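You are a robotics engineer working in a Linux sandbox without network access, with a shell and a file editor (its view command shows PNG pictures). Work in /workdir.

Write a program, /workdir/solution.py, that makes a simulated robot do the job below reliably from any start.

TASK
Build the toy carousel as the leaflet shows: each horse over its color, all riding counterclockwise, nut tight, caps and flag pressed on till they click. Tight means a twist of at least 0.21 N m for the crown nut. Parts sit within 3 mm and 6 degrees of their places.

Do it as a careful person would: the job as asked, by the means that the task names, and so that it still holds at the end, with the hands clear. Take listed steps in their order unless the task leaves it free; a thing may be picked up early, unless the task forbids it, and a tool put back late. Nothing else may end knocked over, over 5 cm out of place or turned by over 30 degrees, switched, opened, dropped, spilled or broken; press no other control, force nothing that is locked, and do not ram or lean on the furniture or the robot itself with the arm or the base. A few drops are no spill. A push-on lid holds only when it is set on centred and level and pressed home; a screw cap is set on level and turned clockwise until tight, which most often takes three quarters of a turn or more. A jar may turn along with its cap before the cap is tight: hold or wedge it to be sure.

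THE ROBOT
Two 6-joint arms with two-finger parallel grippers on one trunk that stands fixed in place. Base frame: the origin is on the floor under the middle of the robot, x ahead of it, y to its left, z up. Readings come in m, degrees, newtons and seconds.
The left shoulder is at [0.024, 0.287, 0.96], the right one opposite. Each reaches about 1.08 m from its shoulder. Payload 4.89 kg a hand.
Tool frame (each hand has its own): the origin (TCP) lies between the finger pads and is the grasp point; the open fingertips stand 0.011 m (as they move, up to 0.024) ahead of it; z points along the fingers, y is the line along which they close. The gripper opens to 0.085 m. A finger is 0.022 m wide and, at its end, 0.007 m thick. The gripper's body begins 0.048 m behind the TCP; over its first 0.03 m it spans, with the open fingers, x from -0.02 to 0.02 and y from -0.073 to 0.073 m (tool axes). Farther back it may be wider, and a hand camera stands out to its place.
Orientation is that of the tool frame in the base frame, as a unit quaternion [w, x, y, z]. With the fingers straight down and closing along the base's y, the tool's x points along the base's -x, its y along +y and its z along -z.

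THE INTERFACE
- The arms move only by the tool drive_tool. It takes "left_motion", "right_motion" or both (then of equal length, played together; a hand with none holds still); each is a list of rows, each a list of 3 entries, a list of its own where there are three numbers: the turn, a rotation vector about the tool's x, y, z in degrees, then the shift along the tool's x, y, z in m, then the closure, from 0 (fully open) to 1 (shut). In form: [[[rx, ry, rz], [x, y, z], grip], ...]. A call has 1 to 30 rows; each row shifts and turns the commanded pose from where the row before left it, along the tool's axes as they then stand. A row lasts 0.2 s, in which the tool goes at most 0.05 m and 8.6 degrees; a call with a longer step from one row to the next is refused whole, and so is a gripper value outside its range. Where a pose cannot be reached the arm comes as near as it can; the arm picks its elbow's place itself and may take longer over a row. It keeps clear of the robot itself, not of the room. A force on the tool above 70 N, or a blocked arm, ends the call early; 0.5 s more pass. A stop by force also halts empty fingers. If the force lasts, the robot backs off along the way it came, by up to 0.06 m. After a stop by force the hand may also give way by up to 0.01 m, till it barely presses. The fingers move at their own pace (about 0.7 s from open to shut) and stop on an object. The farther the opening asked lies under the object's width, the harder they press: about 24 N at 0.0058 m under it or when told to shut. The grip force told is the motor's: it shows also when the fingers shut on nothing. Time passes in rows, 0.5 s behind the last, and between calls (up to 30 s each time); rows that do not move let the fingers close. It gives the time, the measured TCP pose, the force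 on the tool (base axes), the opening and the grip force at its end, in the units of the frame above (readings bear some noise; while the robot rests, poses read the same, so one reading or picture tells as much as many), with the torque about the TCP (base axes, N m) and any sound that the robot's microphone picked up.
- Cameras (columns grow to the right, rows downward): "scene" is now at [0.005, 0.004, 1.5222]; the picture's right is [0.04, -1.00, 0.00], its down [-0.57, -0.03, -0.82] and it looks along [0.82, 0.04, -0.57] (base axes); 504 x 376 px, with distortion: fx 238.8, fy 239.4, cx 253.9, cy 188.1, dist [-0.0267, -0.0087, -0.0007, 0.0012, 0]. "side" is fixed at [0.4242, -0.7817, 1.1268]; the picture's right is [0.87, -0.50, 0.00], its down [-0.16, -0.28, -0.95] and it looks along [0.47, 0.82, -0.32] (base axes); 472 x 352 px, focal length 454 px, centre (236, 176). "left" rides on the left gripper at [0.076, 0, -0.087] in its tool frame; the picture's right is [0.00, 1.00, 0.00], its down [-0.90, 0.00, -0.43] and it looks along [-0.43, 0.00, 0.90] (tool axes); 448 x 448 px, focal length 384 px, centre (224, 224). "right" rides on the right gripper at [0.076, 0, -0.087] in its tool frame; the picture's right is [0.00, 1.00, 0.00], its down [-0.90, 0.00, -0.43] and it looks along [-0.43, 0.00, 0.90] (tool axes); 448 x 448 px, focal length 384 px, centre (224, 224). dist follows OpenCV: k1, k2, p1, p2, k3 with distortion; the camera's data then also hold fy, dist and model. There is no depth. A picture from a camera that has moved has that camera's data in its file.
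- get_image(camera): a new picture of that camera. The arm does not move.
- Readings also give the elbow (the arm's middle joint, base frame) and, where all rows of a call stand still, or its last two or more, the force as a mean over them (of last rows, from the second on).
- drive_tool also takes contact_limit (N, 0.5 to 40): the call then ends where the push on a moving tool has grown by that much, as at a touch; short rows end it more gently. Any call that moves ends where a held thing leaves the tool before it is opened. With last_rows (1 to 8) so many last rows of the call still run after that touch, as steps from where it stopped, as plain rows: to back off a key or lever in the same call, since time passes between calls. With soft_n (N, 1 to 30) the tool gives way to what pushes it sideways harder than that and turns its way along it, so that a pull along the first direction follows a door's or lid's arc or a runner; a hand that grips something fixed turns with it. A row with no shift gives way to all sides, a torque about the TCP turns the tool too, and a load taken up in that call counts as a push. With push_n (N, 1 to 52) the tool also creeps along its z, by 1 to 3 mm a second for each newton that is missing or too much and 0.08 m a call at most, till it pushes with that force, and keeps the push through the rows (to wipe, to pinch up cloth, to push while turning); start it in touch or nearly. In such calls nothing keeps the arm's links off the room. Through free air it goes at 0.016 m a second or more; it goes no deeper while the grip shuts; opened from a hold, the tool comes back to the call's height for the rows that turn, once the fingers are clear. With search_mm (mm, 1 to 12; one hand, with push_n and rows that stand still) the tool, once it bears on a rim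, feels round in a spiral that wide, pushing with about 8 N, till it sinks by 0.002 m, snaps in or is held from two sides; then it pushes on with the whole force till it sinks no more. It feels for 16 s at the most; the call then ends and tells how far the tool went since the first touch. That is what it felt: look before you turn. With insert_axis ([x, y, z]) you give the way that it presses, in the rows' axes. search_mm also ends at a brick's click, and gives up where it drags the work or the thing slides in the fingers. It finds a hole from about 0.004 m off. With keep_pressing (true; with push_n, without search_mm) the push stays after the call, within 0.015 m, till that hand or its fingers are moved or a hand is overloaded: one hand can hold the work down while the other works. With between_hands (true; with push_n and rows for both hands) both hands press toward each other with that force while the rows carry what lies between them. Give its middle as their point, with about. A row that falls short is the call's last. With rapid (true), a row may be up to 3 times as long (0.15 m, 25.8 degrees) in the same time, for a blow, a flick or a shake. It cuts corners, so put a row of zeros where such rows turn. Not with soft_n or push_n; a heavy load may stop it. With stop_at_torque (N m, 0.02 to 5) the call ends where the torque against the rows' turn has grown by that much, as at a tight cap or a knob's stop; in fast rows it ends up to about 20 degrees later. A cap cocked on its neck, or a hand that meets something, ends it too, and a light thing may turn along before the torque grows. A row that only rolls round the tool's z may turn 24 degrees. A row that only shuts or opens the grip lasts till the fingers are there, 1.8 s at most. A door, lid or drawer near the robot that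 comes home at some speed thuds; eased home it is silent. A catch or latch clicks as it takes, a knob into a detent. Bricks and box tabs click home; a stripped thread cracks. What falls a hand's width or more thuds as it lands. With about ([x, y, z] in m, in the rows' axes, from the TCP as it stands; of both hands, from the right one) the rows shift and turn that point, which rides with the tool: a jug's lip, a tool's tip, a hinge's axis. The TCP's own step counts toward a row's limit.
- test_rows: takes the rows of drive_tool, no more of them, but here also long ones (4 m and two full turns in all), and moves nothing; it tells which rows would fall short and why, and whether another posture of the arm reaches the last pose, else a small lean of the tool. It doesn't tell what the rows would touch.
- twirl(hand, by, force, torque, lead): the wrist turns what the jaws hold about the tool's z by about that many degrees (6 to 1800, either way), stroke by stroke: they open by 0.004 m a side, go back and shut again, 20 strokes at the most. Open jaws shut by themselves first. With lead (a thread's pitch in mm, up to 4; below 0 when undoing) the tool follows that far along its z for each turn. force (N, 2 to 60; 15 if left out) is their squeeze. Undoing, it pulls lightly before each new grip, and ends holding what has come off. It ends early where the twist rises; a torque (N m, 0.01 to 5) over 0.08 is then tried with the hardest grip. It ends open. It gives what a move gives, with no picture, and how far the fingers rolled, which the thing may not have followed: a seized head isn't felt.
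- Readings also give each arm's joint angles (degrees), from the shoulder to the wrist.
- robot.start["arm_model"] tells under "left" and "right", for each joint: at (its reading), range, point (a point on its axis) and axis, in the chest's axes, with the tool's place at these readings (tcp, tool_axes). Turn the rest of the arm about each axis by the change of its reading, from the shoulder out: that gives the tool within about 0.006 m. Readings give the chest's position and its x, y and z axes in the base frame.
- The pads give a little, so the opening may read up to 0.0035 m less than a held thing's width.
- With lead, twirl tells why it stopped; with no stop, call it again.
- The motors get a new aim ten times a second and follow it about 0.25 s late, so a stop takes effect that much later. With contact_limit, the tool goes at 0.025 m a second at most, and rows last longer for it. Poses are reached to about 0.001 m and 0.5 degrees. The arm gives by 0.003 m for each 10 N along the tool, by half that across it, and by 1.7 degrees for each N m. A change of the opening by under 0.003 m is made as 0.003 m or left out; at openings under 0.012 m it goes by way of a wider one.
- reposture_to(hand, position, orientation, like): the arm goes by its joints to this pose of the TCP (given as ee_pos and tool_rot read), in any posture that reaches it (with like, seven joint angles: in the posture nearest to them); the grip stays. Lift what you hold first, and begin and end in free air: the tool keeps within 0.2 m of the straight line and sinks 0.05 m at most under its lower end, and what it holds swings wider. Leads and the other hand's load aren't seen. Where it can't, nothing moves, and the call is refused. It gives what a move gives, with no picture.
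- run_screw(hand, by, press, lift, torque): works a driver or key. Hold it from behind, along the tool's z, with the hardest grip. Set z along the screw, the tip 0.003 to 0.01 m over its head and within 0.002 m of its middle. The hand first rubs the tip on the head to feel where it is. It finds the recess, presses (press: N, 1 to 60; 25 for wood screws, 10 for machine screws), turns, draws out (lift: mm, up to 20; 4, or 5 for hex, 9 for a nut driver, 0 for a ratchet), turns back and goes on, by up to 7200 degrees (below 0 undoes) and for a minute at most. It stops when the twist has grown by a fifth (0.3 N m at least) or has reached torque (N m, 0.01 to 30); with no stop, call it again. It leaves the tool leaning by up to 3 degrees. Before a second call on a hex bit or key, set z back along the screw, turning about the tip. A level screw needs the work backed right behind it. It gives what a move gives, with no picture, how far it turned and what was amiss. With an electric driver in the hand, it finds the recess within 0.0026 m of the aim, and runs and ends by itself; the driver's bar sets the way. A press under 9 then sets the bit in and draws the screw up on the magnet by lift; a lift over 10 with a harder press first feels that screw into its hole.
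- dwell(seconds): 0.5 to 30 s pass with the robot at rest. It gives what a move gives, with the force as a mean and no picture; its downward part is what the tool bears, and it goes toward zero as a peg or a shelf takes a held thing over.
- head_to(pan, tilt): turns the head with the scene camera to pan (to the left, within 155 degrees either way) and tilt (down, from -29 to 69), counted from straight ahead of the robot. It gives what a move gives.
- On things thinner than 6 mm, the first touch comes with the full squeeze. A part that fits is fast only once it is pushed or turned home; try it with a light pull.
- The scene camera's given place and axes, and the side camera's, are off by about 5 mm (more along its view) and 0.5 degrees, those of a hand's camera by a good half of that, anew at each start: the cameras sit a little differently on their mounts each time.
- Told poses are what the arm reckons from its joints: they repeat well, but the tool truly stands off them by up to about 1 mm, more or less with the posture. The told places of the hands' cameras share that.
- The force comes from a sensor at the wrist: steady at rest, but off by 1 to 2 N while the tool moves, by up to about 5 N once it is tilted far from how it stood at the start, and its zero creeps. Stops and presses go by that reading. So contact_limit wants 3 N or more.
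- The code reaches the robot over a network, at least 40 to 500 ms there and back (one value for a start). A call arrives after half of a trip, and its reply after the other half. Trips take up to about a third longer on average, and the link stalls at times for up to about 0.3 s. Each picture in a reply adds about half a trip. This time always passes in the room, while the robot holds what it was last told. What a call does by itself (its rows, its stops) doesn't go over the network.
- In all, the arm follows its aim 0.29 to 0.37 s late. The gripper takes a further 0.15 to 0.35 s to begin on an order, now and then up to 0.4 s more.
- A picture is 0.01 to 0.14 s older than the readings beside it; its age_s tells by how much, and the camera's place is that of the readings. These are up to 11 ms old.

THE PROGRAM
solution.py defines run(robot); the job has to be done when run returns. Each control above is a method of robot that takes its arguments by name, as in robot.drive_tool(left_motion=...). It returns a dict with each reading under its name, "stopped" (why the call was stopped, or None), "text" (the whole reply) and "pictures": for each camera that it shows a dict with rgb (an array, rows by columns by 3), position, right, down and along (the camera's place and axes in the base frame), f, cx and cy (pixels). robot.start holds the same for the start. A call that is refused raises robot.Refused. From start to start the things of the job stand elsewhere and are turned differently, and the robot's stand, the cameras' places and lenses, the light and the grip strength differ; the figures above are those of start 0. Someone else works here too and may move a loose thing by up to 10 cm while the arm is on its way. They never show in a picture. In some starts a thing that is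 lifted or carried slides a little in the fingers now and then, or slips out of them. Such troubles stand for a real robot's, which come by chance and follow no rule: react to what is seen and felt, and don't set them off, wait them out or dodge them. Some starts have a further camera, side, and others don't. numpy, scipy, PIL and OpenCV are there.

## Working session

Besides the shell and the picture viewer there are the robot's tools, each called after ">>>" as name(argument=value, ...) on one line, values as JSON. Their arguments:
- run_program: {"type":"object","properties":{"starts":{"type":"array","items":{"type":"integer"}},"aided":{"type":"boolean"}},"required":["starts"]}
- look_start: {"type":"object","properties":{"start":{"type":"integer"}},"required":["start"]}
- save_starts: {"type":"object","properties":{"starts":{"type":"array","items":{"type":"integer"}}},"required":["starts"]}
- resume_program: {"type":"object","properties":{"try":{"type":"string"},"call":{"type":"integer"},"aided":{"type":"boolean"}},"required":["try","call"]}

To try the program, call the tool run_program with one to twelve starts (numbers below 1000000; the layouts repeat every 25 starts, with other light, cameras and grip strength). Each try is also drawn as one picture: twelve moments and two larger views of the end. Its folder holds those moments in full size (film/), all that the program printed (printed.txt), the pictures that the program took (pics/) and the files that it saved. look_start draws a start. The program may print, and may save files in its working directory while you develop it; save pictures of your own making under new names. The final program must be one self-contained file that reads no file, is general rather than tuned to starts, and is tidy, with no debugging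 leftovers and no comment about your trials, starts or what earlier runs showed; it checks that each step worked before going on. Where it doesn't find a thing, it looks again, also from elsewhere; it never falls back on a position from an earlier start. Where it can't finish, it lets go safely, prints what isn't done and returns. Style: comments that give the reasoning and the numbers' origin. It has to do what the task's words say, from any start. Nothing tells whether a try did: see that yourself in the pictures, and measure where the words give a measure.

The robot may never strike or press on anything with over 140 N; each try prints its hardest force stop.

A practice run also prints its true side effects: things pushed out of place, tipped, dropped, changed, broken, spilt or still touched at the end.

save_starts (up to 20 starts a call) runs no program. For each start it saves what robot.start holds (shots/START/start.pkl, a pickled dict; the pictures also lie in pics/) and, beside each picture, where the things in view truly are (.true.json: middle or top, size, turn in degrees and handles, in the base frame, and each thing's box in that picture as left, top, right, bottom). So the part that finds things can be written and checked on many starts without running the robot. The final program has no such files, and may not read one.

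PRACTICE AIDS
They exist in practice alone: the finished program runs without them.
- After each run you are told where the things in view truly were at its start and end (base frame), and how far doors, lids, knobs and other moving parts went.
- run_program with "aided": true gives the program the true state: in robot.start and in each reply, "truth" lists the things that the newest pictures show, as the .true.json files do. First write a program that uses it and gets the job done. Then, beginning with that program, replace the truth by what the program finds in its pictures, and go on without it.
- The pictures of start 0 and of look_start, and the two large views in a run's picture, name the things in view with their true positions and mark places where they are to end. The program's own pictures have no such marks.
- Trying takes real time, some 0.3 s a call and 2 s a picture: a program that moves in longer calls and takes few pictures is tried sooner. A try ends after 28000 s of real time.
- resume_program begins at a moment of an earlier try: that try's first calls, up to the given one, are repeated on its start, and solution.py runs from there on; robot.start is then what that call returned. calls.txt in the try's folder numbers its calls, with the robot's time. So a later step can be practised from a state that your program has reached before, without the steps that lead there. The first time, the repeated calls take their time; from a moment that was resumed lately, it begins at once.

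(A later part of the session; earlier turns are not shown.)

```bash
cd /workdir; cat src/g_job.py
```

```text
# ---------------------------------------------------------------------------------------
# The job.
# ---------------------------------------------------------------------------------------

HOVER = 0.06            # the hand looks at a part from this far above its grasp
CREEP = 2 * MM          # a row's step where a touch is due: it then ends at under 10 N
TOUCH = 4               # N; the force reading is off by 1 to 2 N in motion
HARDEST = 56            # N; push fits take 45 N at the most
TWIST = 0.3             # N m; well over the 0.21 asked, as the reading is off by about 0.05
PITCH = 1.25            # mm, of the rod's thread
FASTENED = ('cap', 'nut', 'flag')
# Offsets for a part that has caught: a widening spiral whose steps cross its middle.
PECKS = np.array([k ** 0.6 * np.array([np.cos(2.6 * k), np.sin(2.6 * k), 0])
                  for k in range(10)]) * 0.55 * MM


class Job:
    def __init__(self, robot):
        self.robot = robot
        self.world = Planner(robot)
        self.lookout = Lookout(robot, self.world)
        self.deck = self.world.deck

    def mounted(self, kind):
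        return [part for part in self.world.kind(kind) if part.on is self.deck]

    def persist(self, step, kind):
        """Call a step till it tells that all is done; after trouble, look and try anew."""
        troubles = 0
        for _ in range(40):
            try:
                self.empty_hands()
                self.lookout.find_lost(kind, 'rack' if kind == 'pole' else kind)
                if step(kind):
                    return
            except (Trouble, self.robot.Refused) as trouble:
                troubles += 1
                print(f'Trouble: {trouble}')
                if troubles > 7:
                    raise
        raise Trouble('no headway')

    def build(self):
        self.lookout.survey()
        for kind in STEPS:
            # The deck can be carried by its rod only till the canopy is on.
            if kind in ('column', 'canopy'):
                self.persist(self.bring_near, 'deck')
            self.persist(self.mount_next, kind)
            if kind == 'horse':
                self.persist(self.true_up, kind)

    # -- Taking and setting down --------------------------------------------------------

    def reach_for(self, move):
        """Hover over the part till it is seen to lie still, then go down round it."""
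        world, arm, part = self.world, move.arm, move.part
        opening = min(move.width + ROOM, WIDE_OPEN)
        for _ in range(3):
            before = part.pose
            world.go(arm, moved(part.pose @ inv(move.grasp), HOVER * UP), opening)
            self.lookout.look(arm, part)
            if part.lost or part.on and part.on.lost:
                raise Trouble(f'the {part.name} is not where it was')
            if norm(part.pose[:3, 3] - before[:3, 3]) < 4 * MM:
                break
        else:
            raise Trouble(f'the {part.name} keeps moving')
        T = part.pose @ inv(move.grasp)
        if np.isinf(world.rate(arm, T[None], (opening,), world.posts(part), margin=0)):
            raise Trouble(f'the {part.name} has to be taken in another way')
        self.descend(arm, T)

    def descend(self, arm, T):
        arm.play(arm.line(moved(T, 0.03 * UP), 0.02))
        if arm.play(arm.line(T, 4 * MM), touch=TOUCH + 1) and arm.aim[2, 3] > T[2, 3] + 3 * MM:
            raise Trouble('the fingers met something on their way down')

    def pick(self, move):
        arm, part = move.arm, move.part
        self.reach_for(move)
        arm.set_opening(0)
        width = arm.read('gripper_width')
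        if not 0.8 * move.width - 1.5 * MM < width < move.width + 4 * MM:
            arm.set_opening(min(move.width + ROOM, WIDE_OPEN))
            raise Trouble(f'the fingers missed the {part.name}')
        arm.load, arm.grasp, arm.width = part, inv(arm.measured()) @ part.pose, width
        arm.origin, part.on = (part.pose, part.on), None

    def release(self, arm):
        part = arm.load
        self.world.relocate(part, arm.measured() @ arm.grasp)
        arm.load = None
        arm.set_opening(min(arm.width + RELEASE, WIDE_OPEN))

    def put_down(self, arm, to):
        """Lower the held part till the table takes it."""
        world, part = self.world, arm.load
        to = moved(to, (world.table - put(to, part.shape.corners)[:, 2].min()) * UP)
        world.go(arm, moved(to @ inv(arm.grasp), 0.02 * UP))
        self.lookout.look(arm)
        T = to @ inv(arm.grasp)
        arm.play(arm.line(moved(T, 0.02 * UP)))
        arm.play(arm.line(moved(T, -3 * MM * UP), CREEP), touch=TOUCH)
        self.release(arm)
        world.relocate(part, moved(part.pose, (to[2, 3] - part.pose[2, 3]) * UP))

    def put_away(self, arm):
        """Lay the held part on a free spot, as it was taken; a pole goes back in the rack."""
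        world, part = self.world, arm.load
        was, holder = arm.origin
        if holder is world.rack and not holder.lost:
            world.go(arm, moved(was @ inv(arm.grasp), 0.03 * UP))
            view = self.lookout.look(arm)
            if self.lower(arm, was, moved(was, 19 * MM * UP), view.tool):
                self.release(arm)
                part.on = holder
                return
        T = stood_up(was) if lean(was) < 20 else was
        stops = [set_down(part.shape, spin(heading) @ T, spot)
                 for spot in world.spots(part) for heading in range(0, 360, 45)]
        cost = world.rate(arm, np.reshape(stops, (-1, 4, 4)) @ inv(arm.grasp),
                          (arm.width, arm.width + RELEASE), world.posts(), 0.03, -3 * MM)
        if not np.isfinite(cost).any():
            raise Trouble(f'there is no place to put the {part.name} down')
        self.put_down(arm, stops[cost.argmin()])
        part.lost = part.fallen = part.kind == 'pole'

    def empty_hands(self):
        """After trouble: note what has fallen, and put away what is still held."""
        for arm in self.world.arms:
            part = arm.load
            if part and arm.holds():
                self.put_away(arm)
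            elif part:
                T = arm.measured() @ arm.grasp
                T = set_down(part.shape, T, np.r_[T[:2, 3], self.world.table])
                self.world.relocate(part, T)
                arm.load, part.lost, part.fallen = None, True, part is not self.deck
                self.robot.dwell(seconds=2)     # it may still be rolling
                arm.set_opening(min(arm.width + RELEASE, WIDE_OPEN))

    # -- Mounting -------------------------------------------------------------------------

    def mount_next(self, kind):
        """Mount one more part of a kind, or make the last one fast. True when all are done."""
        world = self.world
        for part in self.mounted(kind):
            if kind in FASTENED and not part.fast:
                self.tighten(part) if kind == 'nut' else self.press(part)
                return False
        loose = [part for part in world.kind(kind) if part.on is not self.deck]
        if not loose:
            return True
        move, disc = self.choose(kind, loose)
        if kind == 'canopy' and not move.is_relay:
            # Once held, it hides the whole carousel from the camera.
            if self.lookout.visit(move.arm, self.deck.pose[:3, 3] + 0.12 * UP, 0.24):
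                self.lookout.look(move.arm)
        self.pick(move)
        move.part.disc = disc
        if move.is_relay:
            self.put_down(move.arm, move.to)
        else:
            self.insert(move.arm, move.to)
        return False

    def choose(self, kind, loose):
        """The next carry. The far discs come first, while nothing stands before them."""
        world, deck = self.world, self.deck
        taken = [part.disc for part in self.mounted(kind)]
        discs = [None] if len(world.kind(kind)) == 1 else sorted(
            (c for c in COLOURS if c not in taken), key=lambda c: -(deck.pose @ SEATS[c])[0, 3])
        rise, plans = (STEPS[kind][1] + 15) * MM, []
        for relay in (False, True):
            for disc in discs:
                to = deck.pose @ seat_of(kind, disc)
                move = cheapest(world.relay(p, to, rise) if relay else world.carry(p, p.pose, to, rise)
                                for p in loose if kind != 'horse' or p.colour == disc)
                if move and move.cost < GOOD + 8 * relay:
                    return move, disc
                plans += [(move, disc)] if move else []
        if not plans:
            raise Trouble(f'no way was found to bring a {kind} to its place')
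        return min(plans, key=lambda plan: plan[0].cost)

    def under(self, part):
        """The pole, if any, that a part goes on."""
        return [pole for pole in self.mounted('pole') if pole.disc == part.disc and pole is not part]

    def target(self, part, to, view):
        """The held part's pose at its seat, and where it first meets the pin's tip or the
        hole. A round part keeps the heading of the pose to."""
        seat = self.deck.pose @ seat_of(part.kind, part.disc)
        if part.shape.is_round:
            seat = moved(to, seat[:3, 3] - to[:3, 3])
        if part.disc is None:
            seat = moved(seat, np.r_[self.lookout.rod_top(view)[:2] - seat[:2, 3], 0])
        entry = moved(seat, STEPS[part.kind][1] * MM * UP)
        for pole in self.under(part):
            entry[:2, 3] = put(pole.pose, POLE.height * UP[None])[0, :2]
        return seat, entry

    def hover(self, arm, to, gap, tolerance):
        """Hold the part that far over its entry and look, till it is seen to be there. Gives
        the seat, the entry and the tool's pose."""
        world, part = self.world, arm.load
        seat, entry = self.target(part, to, None)
        for _ in range(3):
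            # If the carousel was moved, a round part may have to be turned to suit the arm.
            turns = wrap(HEADINGS) if part.shape.is_round else np.zeros(1)
            cost = abs(turns) / 4 + world.rate(
                arm, seat @ spin(turns) @ inv(arm.grasp), (arm.width, arm.width + RELEASE),
                world.posts(*self.under(part)), entry[2, 3] - seat[2, 3], 0)
            if np.isinf(cost.min()):
                raise Trouble(f'the {part.name} does not get to its place as it is held')
            turn = spin(turns[cost.argmin()])
            T = moved(entry @ turn, gap * UP) @ inv(arm.grasp)
            if norm(T[:2, 3] - arm.aim[:2, 3]) < 0.01 and norm(turn_of(inv(T) @ arm.aim)) < 8:
                arm.play(arm.line(T, 0.01))
            else:
                world.go(arm, T)
            view = self.lookout.look(arm, *self.under(part))
            if self.lookout.anchor().lost:
                raise Trouble('the carousel is not where it was')
            seat, entry = self.target(part, seat @ turn, view)
            if norm(part.pose[:2, 3] - entry[:2, 3]) < tolerance and lean(part.pose) < tolerance / MM:
                break
        return seat, entry, view.tool

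    def insert(self, arm, to):
        part, clicks = arm.load, arm.clicks
        for _ in range(3):
            # From 25 mm up the pin still shows past the part; the last look is from close by.
            to = self.hover(arm, to, 25 * MM, 6 * MM)[0]
            seat, entry, tool = self.hover(arm, to, 5 * MM, 1.5 * MM)
            if self.lower(arm, seat, entry, tool):
                break
        else:
            raise Trouble(f'the {part.name} does not go on')
        self.release(arm)
        part.on, part.fast = self.deck, arm.clicks > clicks
        part.pose = moved(seat, (part.pose[2, 3] - seat[2, 3]) * UP)
        self.confirm(arm, part)

    def lower(self, arm, seat, entry, tool):
        """Slide the held part from entry down to its seat; True if it got there, else it is
        drawn back. The arm places it only to about 0.5 mm, and the fits are tighter."""
        kind, depth = arm.load.kind, entry[2, 3] - seat[2, 3]
        here = (tool @ arm.grasp)[:3, 3]
        start = moved(arm.aim, seat[:3, 3] - here)
        pecks = iter(PECKS * (1 if kind == 'pole' else 1.6))
        offset, height, limit = next(pecks), here[2] - seat[2, 3], TOUCH

        def at(level):
            # A leaning pole is met at its tip, and drawn upright on the way down.
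            share = np.interp(level, (-3 * MM, max(depth - 7 * MM, 0)), (0, 1))
            return moved(start, np.r_[share * (entry[:2, 3] - seat[:2, 3]), level] + offset)

        def sink(level, limit):
            steps = np.linspace(height, level, int(abs(height - level) / CREEP) + 2)[1:]
            arm.play([at(step) for step in steps], touch=limit)
            return (arm.measured() @ arm.grasp)[2, 3] - seat[2, 3]

        arm.play([at(height)])
        for _ in range(14):
            # Once well on its pin, a long part rubs with up to 8 N.
            rubs = depth > 0.03 and height < depth - 5 * MM
            goal = depth - 8 * MM if depth > 0.03 and not rubs else -3 * MM
            height = sink(goal, max(limit, 10) if rubs else limit)
            if height < STEPS[kind][2] * MM:
                return True
            if height < goal + 2 * MM:
                continue
            caught, is_on = height, height < depth - 3 * MM
            if is_on or kind == 'pole':
                # Rubbed to and fro under a light push, it drops as it crosses the middle.
                arm.play([moved(at(height - 1.5 * MM), by) for by in (*PECKS[1:8], 0 * UP)
                          for _ in range(2)])
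                height = (arm.measured() @ arm.grasp)[2, 3] - seat[2, 3]
                arm.play([at(height)])
            if is_on:
                limit = min(limit + 4, 16)
            elif height > caught - 0.8 * MM:
                height += 3 * MM
                arm.play([at(height)])
                offset = next(pecks, None)
                if offset is None:
                    break
                arm.play([at(height)])
        arm.nudge((depth + 25 * MM - height) * UP, 0.005)
        return False

    def confirm(self, arm, part):
        """See that a part which was let go sits where it should."""
        arm.play(arm.through(self.world.climb(arm, arm.aim, 0.045)[1:], arm.aim))
        fit = self.lookout.look(arm, part).fits.get(part)
        if fit and fit.share > 0.5 and fit.support < 0.3:
            part.on, part.lost, part.fallen = None, True, True
            raise Trouble(f'the {part.name} did not stay in its place')

    # -- Making fast ----------------------------------------------------------------------

    def press(self, part):
        """Push a cap or the flag home with the fingertips, harder step by step, till it
        clicks. On the flag they stand 7 mm apart, astride its staff and pennant."""
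        world, is_flag = self.world, part.kind == 'flag'
        opening, top = (7 * MM, 16.6 * MM) if is_flag else (0.0, CAP.height)
        headings = bearing(part.pose[:2, 0]) + (np.array([0, 180]) if is_flag else HEADINGS)
        # A leaning hand bears with the lower edge of its tips, which are 22 mm wide.
        T = np.concatenate([tool_at((0, 0, top), headings, tilt)
                            @ shift(np.sign(tilt) * 10.5 * MM, 0, -fingertip(opening))
                            for tilt in (0, *range(10, 50, 5), -10, -20, -30)])
        best = world.best_pose(moved(T, part.pose[:3, 3]), (opening,), world.posts(part, *self.under(part)), 0.03)
        if best is None:
            raise Trouble(f'no hand gets at the {part.name}')
        arm, T, before = *best, part.pose[:3, 3]
        world.go(arm, moved(T, 0.035 * UP), opening)
        self.lookout.look(arm, part)
        if self.lookout.anchor().lost or norm(part.pose[:3, 3] - before) > 8 * MM:
            return
        arm.play(arm.line(moved(T, part.pose[:3, 3] - before + 7 * MM * UP), 0.01), rest=4)
        zero, clicks = arm.read('wrist_force'), arm.clicks
        if not arm.nudge(-14 * MM * UP, CREEP, TOUCH):
            raise Trouble(f'the {part.name} was not felt')
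        # The arm gives twice as much along the tool as across it; the aim allows for that,
        # so that the push stays vertical and doesn't drag the carousel.
        give = arm.aim[:3, :3] @ np.diag(GIVE) @ arm.aim[:3, :3].T
        for push in range(8, HARDEST + 1, 6):
            if arm.clicks > clicks:
                break
            by = give @ (arm.read('wrist_force') - zero - push * UP)
            arm.play([moved(arm.aim, by * min(1, 3 * MM / norm(by)))], rest=3)
        part.fast = arm.clicks > clicks
        arm.nudge(0.03 * UP, 0.01)
        if not part.fast:
            raise Trouble(f'the {part.name} did not click')

    def over_rod(self, deck_pose, height):
        """Upright tool poses on the rod's axis, with the tips that far over the table."""
        return tool_at(deck_pose[:3, 3] + (height + fingertip(27 * MM)) * UP, HEADINGS)

    def tighten(self, nut):
        """Screw the nut down by two more turns, or till it is tight."""
        world, opening = self.world, 27 * MM + ROOM
        T = self.over_rod(self.deck.pose, nut.pose[2, 3] - self.deck.pose[2, 3] + 3 * MM)
        best = world.best_pose(T, (opening,), world.posts(), 0.0)
        if best is None:
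            raise Trouble('no hand gets upright over the nut')
        arm, T = best
        world.go(arm, world.raised(arm, T, 0.04), opening)
        view = self.lookout.look(arm, nut)
        if self.lookout.anchor().lost or norm(self.deck.pose[:2, 3] - T[:2, 3]) > 8 * MM:
            return
        place = np.r_[self.lookout.rod_top(view)[:2], nut.pose[2, 3] + 3 * MM + fingertip(27 * MM)]
        T = moved(T, place - T[:3, 3])
        arm.play(arm.through(world.climb(arm, T, 0.02)[:0:-1], arm.aim))
        if arm.play(arm.line(T, CREEP), touch=TOUCH) and arm.aim[2, 3] > T[2, 3] + 3 * MM:
            raise Trouble('the fingers met something on their way down')
        stop = arm.note(self.robot.twirl(hand=arm.name, by=720, lead=PITCH, torque=TWIST))
        nut.pose = moved(nut.pose, (arm.measured()[2, 3] - T[2, 3]) * UP)
        arm.aim = arm.measured()
        arm.set_opening(opening)
        self.confirm(arm, nut)
        gap = nut.pose[2, 3] - self.deck.pose[2, 3] - STEPS['nut'][0] * MM
        nut.fast = 'torque asked for' in (stop or '') and gap < 2.5 * MM

    def true_up(self, kind):
        """Turn a horse on its pole, if one is over 3 degrees off. True when none is."""
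        world, horses = self.world, self.mounted(kind)
        arm = self.lookout.show(self.deck.pose[:3, 3] + 0.07 * UP, 0.27, 0, -20)
        if arm:
            self.lookout.look(arm, *horses)
        for horse in horses:
            def error():
                return wrap(bearing((self.deck.pose @ seat_of(kind, horse.disc))[:2, 0])
                            - bearing(horse.pose[:2, 0]))

            move = abs(error()) > 3 and world.carry(horse, horse.pose, horse.pose @ spin(error()), 0)
            if move:
                arm = move.arm
                self.reach_for(move)
                arm.set_opening(0)
                axis = shift(*horse.pose[:3, 3])
                turns = np.linspace(0, error(), int(abs(error()) / 4) + 2)[1:]
                arm.play(axis @ spin(turns) @ inv(axis) @ arm.aim)
                arm.set_opening(move.width + RELEASE)
                horse.pose = horse.pose @ spin(error())
                self.confirm(arm, horse)
                return False
        return True

    def bring_near(self, _):
        """The nut is turned with the hand upright over the rod. If the deck stands too far off
        for that, it is carried the least way that will do; small things in that way go first."""
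        world, deck = self.world, self.deck

        def in_reach(T, elbow):
            poses = self.over_rod(T, ROD_END.height - 10 * MM)
            return any((arm.reaches(joints) & (joints[:, 2] > elbow)).any()
                       for arm in world.arms for joints in [arm.joints(poses)])

        def in_the_way(T):
            return [p for p in world.parts if p is not deck and p.on is None and p.pose is not None
                    and (norm(p.posts()[:, :2] - T[:2, 3]) - p.posts()[:, 3]).min() < 0.118]

        def cost(T):
            far = norm(T[:2, 3] - deck.pose[:2, 3])
            return far + (far > 0.045) + sum(0.015 if p.shape.radius < 0.06 else 2
                                             for p in in_the_way(T))

        if in_reach(deck.pose, 15):
            return True
        places = [moved(deck.pose, np.r_[by, 0])
                  for by in grid((-0.16, -0.08), (0, 0.085), 0.008).reshape(-1, 2)]
        to = min((T for T in places if in_reach(T, 20)), key=cost, default=deck.pose)
        part, stops = deck, [to]
        for part in in_the_way(to)[:1]:
            world.caution = [deck.posts(to)]
            stops = [set_down(part.shape, part.pose, spot) for spot in world.spots(part)]
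            world.caution = []
        move = cheapest(world.carry(part, part.pose, T, 0.03) for T in stops)
        if move is None or to is deck.pose:
            return True
        self.pick(move)
        self.put_down(move.arm, to if part is deck else move.to)
        return False

    def finish(self):
        """Let go of everything, get clear, and tell what isn't done."""
        try:
            self.empty_hands()
            for arm in self.world.arms:
                self.world.park(arm)
        except (Trouble, self.robot.Refused) as trouble:
            print(f'Not done: getting the hands clear, as {trouble}.')
        for kind in STEPS:
            parts = self.world.kind(kind)
            left = [p for p in parts if p.on is not self.deck or kind in FASTENED and not p.fast]
            if left:
                print(f'Not done: {kind} ({len(left)} of {len(parts)}).')


def run(robot):
    job = Job(robot)
    try:
        job.build()
    except (Trouble, robot.Refused) as trouble:
        print(f'Giving up: {trouble}')
    job.finish()
```

```bash
cd /workdir; cat src/e_plan.py
```

```text
# ---------------------------------------------------------------------------------------
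# Planning: which hand takes a part how, and by which way it goes.
# ---------------------------------------------------------------------------------------

# Where the pads may meet each kind of part (mm): the point, the part's width there, the
# turn of the closing line about the bore, and how far the tips may go past the point.
# The later holds are for a part that lies on its side: a horse by chest and tail.
HOLDS = {
    'column': [((0, 0, 94), 38, 0, (10,))],
    'pole': [((0, 0, 97), 7.8, 0, (9, 5)), ((0, 0, 49), 14.3, 0, (5, 3.5, 2))],
    'horse': [((0, 0, 30), 16, 0, (8,)), ((-5, 0, 15), 63, 90, (8, 5, 3))],
    'cap': [((0, 0, 7.5), 17.5, 0, (5, 3.5, 2))],
    'canopy': [((0, 0, 52), 29.7, 0, (7, 5, 3))],
    'nut': [((0, 0, 7.5), 27, 0, (5, 3.5, 2))],
    'flag': [((0, 0, 8), 19, 0, (5.5, 4, 2.5))],
    'deck': [((0, 0, 168), 7.5, 0, (10,))],
}
ROOM = 14 * MM          # the fingers go down this much wider than the part,
RELEASE = 9 * MM        # and let go by this much
STEEPEST = 56           # degrees from straight down; beyond it the wrist nears the table
HEADINGS = np.arange(0, 360, 10.0)
STRAYS = 0.1            # how far someone else may move a thing
GOOD = 12               # a plan that costs less has room to spare


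class Move:
    """One carry: the arm, the part's pose in its tool frame, the part's width between the
    pads, and its pose afterwards."""

    def __init__(self, cost, part, arm, grasp, width, to):
        self.cost, self.part, self.arm = cost, part, arm
        self.grasp, self.width, self.to = grasp, width, to
        self.is_relay = False


def cheapest(moves):
    return min(filter(None, moves), key=lambda move: move.cost, default=None)


def grasps(kind, upright):
    """Yields, for each hold and each pitch about the closing line, the part's width, the
    line's turn, and tool poses in the part's frame with their costs, the fullest contact
    first."""
    for rank, (point, width, turn, depths) in enumerate(HOLDS[kind][:1 if upright else 2]):
        cost, x, depth = np.array(sorted((abs(x) / 12 + (depths[0] - d) / 4 + rank, x, d)
                                         for x in (0, -3, 3, -6, 6) for d in depths)).T
        on_pad = pose(place=-np.c_[x * MM, 0 * x, fingertip(width * MM) - depth * MM])
        for angle in np.arange(-172.5, 181, 7.5):
            yield width * MM, turn, tool_at(np.array(point) * MM, turn, angle) @ on_pad, cost


def level_spins(part, T, turn):
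    """Groups of turns about the bore by which a part at T is held with a level closing
    line; within a group the hand leans alike."""
    if not has_heading(part, T) or part.kind == 'deck':
        return [HEADINGS]
    first = 0 if part.kind == 'horse' or abs(T[2, 2]) > 0.9 else bearing(T[2, :2]) - turn
    return [np.array([first]), np.array([first + 180.0])]


def balls_of(part, T):
    return np.c_[put(T, part.shape.balls[:, :3]), part.shape.balls[:, 3]]


class Planner:
    """Knows where the things are, and finds poses and ways among them."""

    def __init__(self, robot):
        self.arms = [Arm(robot, 'left'), Arm(robot, 'right')]
        self.parts = make_kit()
        self.deck, self.canopy, self.rack = self.parts[:3]
        self.table = 0.74       # a usual table's height, till the cameras have measured it
        self.caution = []       # further posts, where unseen things may stand
        self.cells = grid((0.4, -0.8), (1.1, 0.8), 0.01)
        self.bare = np.zeros(self.cells.shape[:2], bool)    # cells that showed the table's top

    def kind(self, kind):
        return [part for part in self.parts if part.kind == kind]

    def relocate(self, part, T):
        """A part takes along what it carries."""
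        for rider in self.parts:
            if rider.on is part:
                rider.pose = T @ inv(part.pose) @ rider.pose
        part.pose = T

    def posts(self, *without):
        without = [*without, *(arm.load for arm in self.arms)]
        return np.vstack([np.zeros((0, 4)), *self.caution] + [
            p.posts() for p in self.parts
            if p.pose is not None and p not in without and (p.on is None or p.on not in without)])

    def gaps(self, arm, joints, balls, posts):
        """The least gap to things and to the table, for each posture."""
        T, links = arm.posture(joints)
        centres = np.concatenate([put(T, balls[:, :3]), links], -2)
        radii = np.r_[balls[:, 3], np.full(links.shape[-2], 0.07)]
        return clearance(centres, radii, posts), (centres[..., 2] - radii).min(-1) - self.table

    def rate(self, arm, T, openings, posts, rise=0.0, margin=1.5 * MM):
        """The cost of tool poses: inf where the arm can't stand there or rise from there."""
        joints, above = arm.joints(T), arm.joints(moved(T, rise * UP))
        tilt = 180 - lean(T)
        # The other arm waits beyond 0.45 m on its own side, and a wall may be near.
        wrist = -arm.side * (T[:, 1, 3] - arm.hand * T[:, 1, 2])
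        fine = (arm.reaches(joints) & arm.reaches(above) & (tilt < STEEPEST + 1.5 - margin / MM)
                & (abs(joints[:, 5] - above[:, 5]) < 90) & (wrist > -0.28) & (wrist < 0.72))
        cost = np.full(len(T), np.inf)
        if fine.any():
            balls = np.vstack([hand_balls(w) for w in openings])
            gap, floor = self.gaps(arm, joints[fine], balls, posts)
            elbow = np.minimum(joints[fine, 2], above[fine, 2] + 5)
            # A camera on the upper side of a leaning hand sees little past the held part.
            cost[fine] = np.where(
                (gap > margin) & (floor > margin - 0.3 * MM),
                (tilt[fine] / 35) ** 2 + 2 * np.maximum(T[fine, 2, 0], 0)
                + (np.maximum(32 - elbow, 0) / 14) ** 2 + (np.maximum(9 - gap / MM, 0) / 4) ** 2
                + (joints[fine, 5] / 200) ** 2 + np.maximum(-wrist[fine], 0) * 3, np.inf)
        return cost

    def best_pose(self, T, openings, posts, rise):
        """The arm and the one of the tool poses T that suit best; None if there are none."""
        cost = np.array([self.rate(arm, T, openings, posts, rise) for arm in self.arms])
        arm, index = np.unravel_index(cost.argmin(), cost.shape)
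        return (self.arms[arm], T[index]) if np.isfinite(cost.min()) else None

    def carry(self, part, start, to, rise):
        """The best way to take a part from the pose start to the pose to in one grasp.
        rise is how far above its new place it has to come in."""
        others = self.posts(part)
        around, best = np.vstack([others, part.posts(start)]), None
        for width, turn, holds, costs in grasps(part.kind, lean(start) < 20):
            pads, taken = hand_balls(width)[:15], level_spins(part, start, turn)
            # Only a round part may end turned about its bore in another way than it was.
            pairs = (zip(taken, taken) if not part.shape.is_round else
                     [(a, b) for a in taken for b in level_spins(part, to, turn)])
            for one, other in pairs:
                picks, places = start @ spin(one), to @ spin(other)
                ends = np.array([picks[0], places[0]])[:, None] @ holds
                if lean(ends).min() < 180 - STEEPEST or abs(ends[..., 2, 1]).max() > 0.3:
                    continue
                # The pads must stay off the table; small parts may be let go 3 mm high.
                low = (put(ends, pads[:, :3])[..., 2] - pads[:, 3]).min(-1) - self.table
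                fit = np.flatnonzero((low[0] > 1.8 * MM) & (low[1] > -1.2 * MM))
                if not len(fit):
                    continue
                hold, places = holds[fit[0]], moved(places, max(1.8 * MM - low[1, fit[0]], 0) * UP)
                for arm in self.arms:
                    a = self.rate(arm, picks @ hold, (width + ROOM,), around, 0.05)
                    if a.min() + costs[fit[0]] >= (best.cost if best else np.inf):
                        continue
                    b = self.rate(arm, places @ hold, (width, width + RELEASE), others, rise)
                    cost = a.min() + 1.5 * b.min() + costs[fit[0]]
                    if cost < (best.cost if best else np.inf):
                        turned = spin(one[a.argmin()])
                        best = Move(cost, part, arm, inv(turned @ hold), width,
                                    places[b.argmin()] @ inv(turned))
        return best

    def spots(self, part):
        """Some free places on the table for a part, those that both arms reach well first."""
        room = part.shape.radius + 0.02
        cells = self.cells[cv2.distanceTransform(np.uint8(self.bare), cv2.DIST_L2, 5) > room * 100]
        for x, y, _, radius in self.posts(part):
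            cells = cells[norm(cells - (x, y)) > radius + room + 0.01]
        cells, spots = cells[np.argsort(norm((cells - (0.66, 0)) * (1.5, 1)))], []
        while len(cells) and len(spots) < 5:
            spots.append(np.r_[cells[0], self.table])
            cells = cells[norm(cells - cells[0]) > 0.07]
        return spots

    def relay(self, part, to, rise):
        """The first of two carries, with a stop on the table: there the part changes hands,
        or is taken anew to be turned further."""
        lying = part.kind == 'pole' or lean(part.pose) > 135
        rest, best = pose(LYING if lying else UPRIGHT), None
        for spot in self.spots(part):
            for heading in range(0, 360, 30) if has_heading(part, rest) else [0]:
                stop = set_down(part.shape, spin(heading) @ rest, spot)
                second = self.carry(part, stop, to, rise)
                first = second and self.carry(part, part.pose, stop, 0.03)
                if first:
                    first.cost, first.is_relay = first.cost + second.cost + 4, True
                    best = cheapest([best, first])
            if best and best.cost < GOOD + 4:
                break
        return best

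    def viewpoint(self, arm, target, distance, heading=0.0, tilt=0.0):
        """A tool pose whose camera looks at target from about that far; None if there is
        none. The heading counts from the direction in which the arm reaches out."""
        T = tool_at(target, bearing(target - arm.base) + heading, tilt)
        farther = distance + np.array([0, 0.03, 0.06, 0.1, 0.14])[:, None]
        T = T @ pose(place=-CAMERA_PLACE - CAMERA_AXIS * farther)
        fine = np.isfinite(self.rate(arm, T, (WIDE_OPEN,), self.posts(), margin=15 * MM))
        return T[fine][0] if fine.any() else None

    def climb(self, arm, T, height):
        """Postures that raise the tool: straight up as far as the arm reaches, and from
        there by the shoulder alone, which swings it up and a little back."""
        count = int(np.ceil(height / 0.03))
        joints = arm.joints(moved(np.repeat(T[None], count + 1, 0),
                                  np.linspace(0, height, count + 1)[:, None] * UP))
        for i in range(1, count + 1):
            if not arm.reaches(joints[i]) or abs(joints[i] - joints[i - 1]).max() > 30:
                swing = np.degrees(height / count / (arm.upper + arm.fore))
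                joints[i] = joints[i - 1] - swing * np.array([0, 1, 0, 1, 0, 0])
        return joints

    def raised(self, arm, T, height):
        return arm.posture(self.climb(arm, T, height)[-1])[0]

    def route(self, arm, goal, opening):
        """Tool poses up, and from there across and down to goal, no higher than it takes to
        pass everything by 12 mm. What slips out of the fingers then doesn't fall far."""
        balls = [hand_balls(arm.opening), hand_balls(opening)]
        balls = np.vstack(balls + ([balls_of(arm.load, arm.grasp)] if arm.load else []))
        posts = np.vstack([self.posts()] + [p.posts() + (0, 0, 0, STRAYS) for p in self.parts
                                            if p.lost and p.pose is not None])
        if np.isnan(arm.joints(np.array([arm.aim, goal]))).any():
            raise Trouble('a pose is out of reach')
        heights = (0, 0.02, 0.045, 0.075, 0.11, 0.15, 0.2, 0.26, 0.32)
        ups, downs = ([(h, joints) for h in heights for joints in [self.climb(arm, T, h)]
                       if np.min(self.gaps(arm, joints[-1], balls, posts)) > 12 * MM]
                      for T in (arm.aim, goal))
        for _, up, down in sorted(((a + 1.1 * b, up, down[::-1]) for a, up in ups
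                                   for b, down in downs), key=lambda way: way[0]):
            across = arm.sweep(up[-1], down[0])
            way = np.linspace(up[-1], down[0], 3 * len(across) + 1)
            if np.min(self.gaps(arm, way, balls, posts)) > 12 * MM:
                # A row of rest at each corner keeps the lagging arm from cutting it.
                rising = arm.through([*up[1:], *up[1:][-1:]], arm.aim)
                return rising, arm.through([*across, *down[:-1][:1], *down[1:]],
                                           (rising or [arm.aim])[-1])
        raise Trouble('there is no free way')

    def go(self, arm, goal, opening=None):
        """Move an arm, with the other one out of the way."""
        for other in self.arms:
            if other is not arm:
                self.park(other)
        self.travel(arm, goal, arm.opening if opening is None else opening)

    def park(self, arm):
        """Beside the table's front corner, where the other arm doesn't come."""
        place = np.array([0.48, -0.52 * arm.side, 1.04])
        if norm(arm.aim[:3, 3] - place) > 0.02:
            self.travel(arm, tool_at(place), arm.opening)

    def travel(self, arm, goal, opening):
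        rising, onward = self.route(arm, goal, opening)
        if opening != arm.opening:
            # The fingers move only once they are clear of what they have let go.
            if rising:
                arm.play(rising, rest=0)
            arm.set_opening(opening)
            rising = []
        arm.play(rising + onward)
```

```bash
cd /workdir; cat src/f_look.py
```

```text
# ---------------------------------------------------------------------------------------
# Keeping track: every picture is checked against all that should show in it.
# ---------------------------------------------------------------------------------------

# Tool poses (x, y to the arm's own side, height over the table, heading, tilt) from which a
# hand's camera takes in its half of all that the arms can reach.
LOOKOUTS = ((0.66, 0.14, 0.32, 0, 0), (0.66, 0.44, 0.32, 0, 0), (0.83, 0.42, 0.31, 10, 8),
            (0.82, 0.15, 0.31, -10, 8))
# Headings and tilts that see the deck from all sides, for finding the camera's error.
AROUND = ((-80, 0), (-45, 25), (0, 35), (45, 25), (80, 0), (0, 0))
# No loose part stands taller than 0.115 m.
UNKNOWN_GROUND = np.array([0.8, 0, 0.115, 0.8])


class Lookout:
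    def __init__(self, robot, world):
        self.robot, self.world = robot, world

    def others(self, *without):
        return [(p.shape, p.pose) for p in self.world.parts
                if not (p.lost or p in without or p.on and p.on.lost)]

    def anchor(self):
        """The part by which the carousel is seen from above."""
        return self.world.canopy if self.world.canopy.on else self.world.deck

    def snap(self, arm):
        picture = self.robot.get_image(camera=arm.name)['pictures'][arm.name]
        view = View(picture, arm.eye, arm.read('gripper_width'))
        arm.eye.note(arm.measured(), view.told)
        if arm.eye.table_colour is None:
            arm.eye.learn_table(view.rgb)
        arm.aim = moved(arm.aim, view.tool[:3, 3] - arm.aim[:3, 3])
        cells = self.world.cells
        pixels = view.project(np.dstack([cells, np.full(cells.shape[:2], self.world.table)]))
        is_table = view.sample(view.odds[..., :1], pixels)[..., 0] > 0.6
        self.world.bare |= view.inside(pixels) & is_table
        return view

    def look(self, arm, *closely):
        """Take a picture and bring all poses up to date. The anchor and the parts named are
        measured; for other loose things it is enough that they are still there."""
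        view, anchor = self.snap(arm), self.anchor()
        view.fits = {}
        if arm.load:
            self.measure_grasp(view, arm)
        loose = [p for p in self.world.parts if p.on is None and p is not self.world.deck]
        for part in dict.fromkeys([anchor, *closely, *loose]):
            if not (part.lost or part is arm.load or part.on and part.on.lost) and view.shows(part):
                self.track(view, part, part is anchor or part in closely)
        for part in self.world.parts:
            if part.lost and not part.fallen:
                self.spot(part, [view])
        return view

    def refit(self, view, part, T, reach=16):
        """The part's fit near T, with the play that it has where it is."""
        world, others, pivot = self.world, self.others(part), None
        if part is self.anchor():
            # The height is left a little free, so that the errors of arm and camera are the
            # same for the carousel as for the part in the hand.
            T = moved(T, (world.table - world.deck.pose[2, 3]) * UP)
            free = slack(part, T, 3, 0.8)
        elif T[2, 3] < world.table + 2 * MM or lean(T) > 20:
            free = slack(part, T, 4, 0)
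        elif part.kind == 'pole':
            # A pole leans in its hole, about the middle of its 20 mm in there.
            free, pivot = freedom((1.3, 1.3, 0), (0.3, 0.3, 0.5)), T[:3, 3] + 10 * MM * UP
        else:
            free = slack(part, T, 1.5, 2)
        # A horse on its pole can swing all the way round.
        swings = part.kind == 'horse' and T[2, 3] > world.table + DECK_TOP + 5 * MM
        fits = []
        for turn in sorted(range(-150, 181, 30), key=abs) if swings else [0]:
            fits.append(Fit([view], part.shape, T @ spin(turn), others, free, reach, pivot))
            if fits[-1].support > 0.6 or fits[0].share < 0.4:
                break
        return max(fits, key=lambda fit: fit.agreement)

    def track(self, view, part, closely):
        world = self.world
        if not closely:
            outline = Outline(view, part.shape, part.pose, self.others(part), 4)
            if outline.share < 0.6 or outline.support(part.pose)[0] > 0.45:
                return
        fit = view.fits[part] = self.refit(view, part, part.pose, 16 if closely else 10)
        if part is self.anchor():
            if fit.count > 50 and fit.support > 0.5:
                world.relocate(world.deck, fit.pose @ inv(part.pose) @ world.deck.pose)
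            elif fit.count > 50:
                part.lost = True
        elif fit.support > 0.55 and fit.share > 0.3:
            world.relocate(part, fit.pose)
        elif fit.support < 0.35 and fit.share > 0.5 and fit.count > 20:
            part.lost = part.on is not world.deck

    def measure_grasp(self, view, arm):
        """Where the held part truly is. It can turn about the closing line and slide between
        the pads, but hardly move across them."""
        part, closing = arm.load, view.tool[:3, 1]
        axes = np.transpose([np.cross(closing, UP), closing, UP])
        others, best = self.others(part), None
        for slid in (0, -6, 6, -12):
            fit = Fit([view], part.shape, moved(view.tool @ arm.grasp, slid * MM * UP), others,
                      freedom((0.5, 3, 0.7), (2, 1.2, 2.5), axes), 16, view.tool[:3, 3])
            best = fit if best is None or fit.agreement > best.agreement else best
            if best.support > 0.7:
                break
        view.fits[part] = best
        if best.support > 0.45:
            arm.grasp = inv(view.tool) @ best.pose
        self.world.relocate(part, view.tool @ arm.grasp)

    def rod_top(self, view):
        """The rod's tip. The canopy has some play on the rod, so where it stands in for the
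        deck the tip is measured on its own."""
        T = self.world.deck.pose
        if view and self.world.canopy.on:
            fit = Fit([view], ROD_END, T, self.others(self.world.deck),
                      freedom((0, 0, 0), (0.7, 0.7, 0.4)), 6)
            T = fit.pose if fit.support > 0.6 and fit.count > 20 else T
        return put(T, ROD_END.height * UP[None])[0]

    def spot(self, part, views):
        """Search pictures for a part that stands or lies as it did before, but elsewhere."""
        world = self.world
        if part.kind == 'pole' and (part.pose is None or lean(part.pose) < 20):
            return False
        carousel = part is world.canopy and part.on
        level = world.table + (STEPS['canopy'][0] * MM if carousel else 0)
        rests = RESTS[part.kind][:5 if part.kind == 'flag' else 1]
        if part.pose is not None and lean(part.pose) > 20:
            rests = [part.pose]
        for view in views:
            fit = search([view], part, self.others(part), level, rests,
                         15 if part is world.deck and part.pose is None else 0)
            if fit:
                self.found(part, fit.pose)
                return True
        return False

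    def found(self, part, T):
        world = self.world
        if part is world.rack and part.pose is None:
            for pole, hole in zip(world.kind('pole'), RACK_HOLES):
                pole.pose, pole.on, pole.lost = T @ hole, part, False
        if part.pose is None:
            part.pose = T
        elif part is world.rack and T[:3, 0] @ part.pose[:3, 0] < 0:
            world.relocate(part, T @ spin(180))     # its two ends look alike
        elif part is world.canopy and part.on:
            world.relocate(world.deck, moved(world.deck.pose, T[:3, 3] - part.pose[:3, 3]))
        else:
            world.relocate(part, T)
        part.lost = part.fallen = False

    def visit(self, arm, target, distance, heading=0.0, tilt=0.0):
        """Bring the arm's camera to bear on a point, if it can get there."""
        T = self.world.viewpoint(arm, target, distance, heading, tilt)
        if T is not None:
            self.world.go(arm, T, WIDE_OPEN)
        return T is not None

    def tour(self, arm):
        """Goes through the arm's lookouts, yielding at each."""
        for x, y, z, heading, tilt in LOOKOUTS:
            place = (x, -arm.side * y, self.world.table + z)
            self.world.go(arm, tool_at(place, -arm.side * heading, tilt), WIDE_OPEN)
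            yield

    def survey(self):
        """Each hand finds its camera's error on the deck, then the parts on its side."""
        world, heights = self.world, []
        world.caution = [UNKNOWN_GROUND + (0, 0, world.table, 0)]
        for arm in world.arms[::-1]:
            self.adjust(arm)
            heights.append(world.deck.pose[2, 3])
            world.table = np.mean(heights)
            views = [self.snap(arm) for _ in self.tour(arm)]
            for part in world.parts:
                if part.lost:
                    self.spot(part, views)
        self.find_lost('rack', *STEPS)
        world.caution = []

    def adjust(self, arm):
        """Calibrates a camera. The views keep wide of the rod and must all agree, as the deck
        may be moved meanwhile."""
        world, deck = self.world, self.world.deck
        for _ in range(4):
            deck.lost = True
            if not any(self.spot(deck, [self.snap(arm)]) for _ in self.tour(arm)):
                continue
            world.caution[1:], views = [deck.posts() + (0, 0, 0, STRAYS)], []
            for heading, tilt in AROUND:
                if self.visit(arm, deck.pose[:3, 3] + DECK_TOP * UP, 0.29, heading, tilt):
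                    views.append(self.snap(arm))
                    if Fit(views[-1:], DECK, deck.pose, [], slack(deck, deck.pose, 6, 6),
                           16).support < 0.55:
                        break
            else:
                T, support = calibrate(arm.eye, views, deck.pose)
                if support > 0.65:
                    deck.pose = T
                    return
            arm.eye.error = shift()
        raise Trouble('the deck was not found')

    def find_lost(self, *kinds):
        """Find the carousel, what has fallen, and the parts of the kinds named. Other lost
        things are given a wide berth till they turn up."""
        for part in sorted(self.world.parts, key=lambda part: not part.fallen):
            if part.lost and (part.fallen or part is self.anchor() or part.kind in kinds):
                self.world.caution = [UNKNOWN_GROUND + (0, 0, self.world.table, 0)]
                try:
                    self.find(part)
                finally:
                    self.world.caution = []

    def show(self, point, distance, heading, tilt):
        """The arm that was brought to look at a point; None if neither can."""
        for arm in sorted(self.world.arms, key=lambda arm: norm(point - arm.base)):
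            if self.visit(arm, point, distance, heading, tilt):
                return arm
        return None

    def find(self, part):
        """Look for a part round where it was, from several sides, then all over the table."""
        def sights():
            if part.pose is not None:
                near = np.r_[part.middle()[:2], self.world.table + 0.03]
                for heading, tilt in ((0, -10), (70, 0), (-70, 0), (0, 20)):
                    yield self.show(near, 0.33, heading, tilt)
            for arm in self.world.arms:
                yield from (arm for _ in self.tour(arm))

        for arm in filter(None, sights()):
            view = self.look(arm)
            if part.lost and (part.fallen or part.kind == 'pole') and not self.is_seated(part, view):
                self.examine(part, view)
            if not part.lost:
                return
        raise Trouble(f'the {part.name} was not found')

    def is_seated(self, part, view):
        """A part that slipped when it was on its pin already has slid down to its seat."""
        deck = self.world.deck
        if part.kind not in STEPS or norm(part.pose[:2, 3] - deck.pose[:2, 3]) > 0.1:
            return False
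        fit = self.refit(view, part, deck.pose @ seat_of(part.kind, part.disc))
        if fit.support > 0.6 and fit.share > 0.4:
            self.found(part, fit.pose)
            part.on, deck.lost = deck, False
        return not part.lost

    def examine(self, part, view):
        """A fallen part may lie in any way, on the table or on the deck. One picture often
        can't tell how, so a likely patch of its colour is looked at from three sides."""
        world, others, rests = self.world, self.others(part), RESTS[part.kind]
        for blob in stray_blobs(view, part, others, world.table)[:4]:
            level = world.table + DECK_TOP
            if norm(view.on_level(blob, level + 0.01)[:2] - world.deck.pose[:2, 3]) > 0.1:
                level = world.table
            hints = [Fit([view], part.shape, T, others, slack(part, T, 6, 6), 10)
                     for T in guesses(view, part, others, blob, level, rests)]
            hints = [fit for fit in hints if fit.support > 0.4 and fit.ground > 0.4]
            if not hints:
                continue
            heart = put(max(hints, key=lambda fit: fit.agreement).pose, part.shape.heart[None])[0]
            arms = (self.show(heart, 0.2 + part.shape.radius, heading, tilt)
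                    for heading, tilt in ((0, 0), (65, 15), (-65, 15)))
            views = [self.snap(arm) for arm in arms if arm]
            fits = [Fit(views, part.shape, T, others, freedom((8, 8, 8), (4, 4, 4)), 16)
                    for one in views[:2]
                    for T in guesses(one, part, others, one.project(heart), level, rests)]
            best = max(fits, key=lambda fit: fit.agreement, default=None)
            if best and best.support > 0.55:
                self.found(part, best.pose)
                return
```

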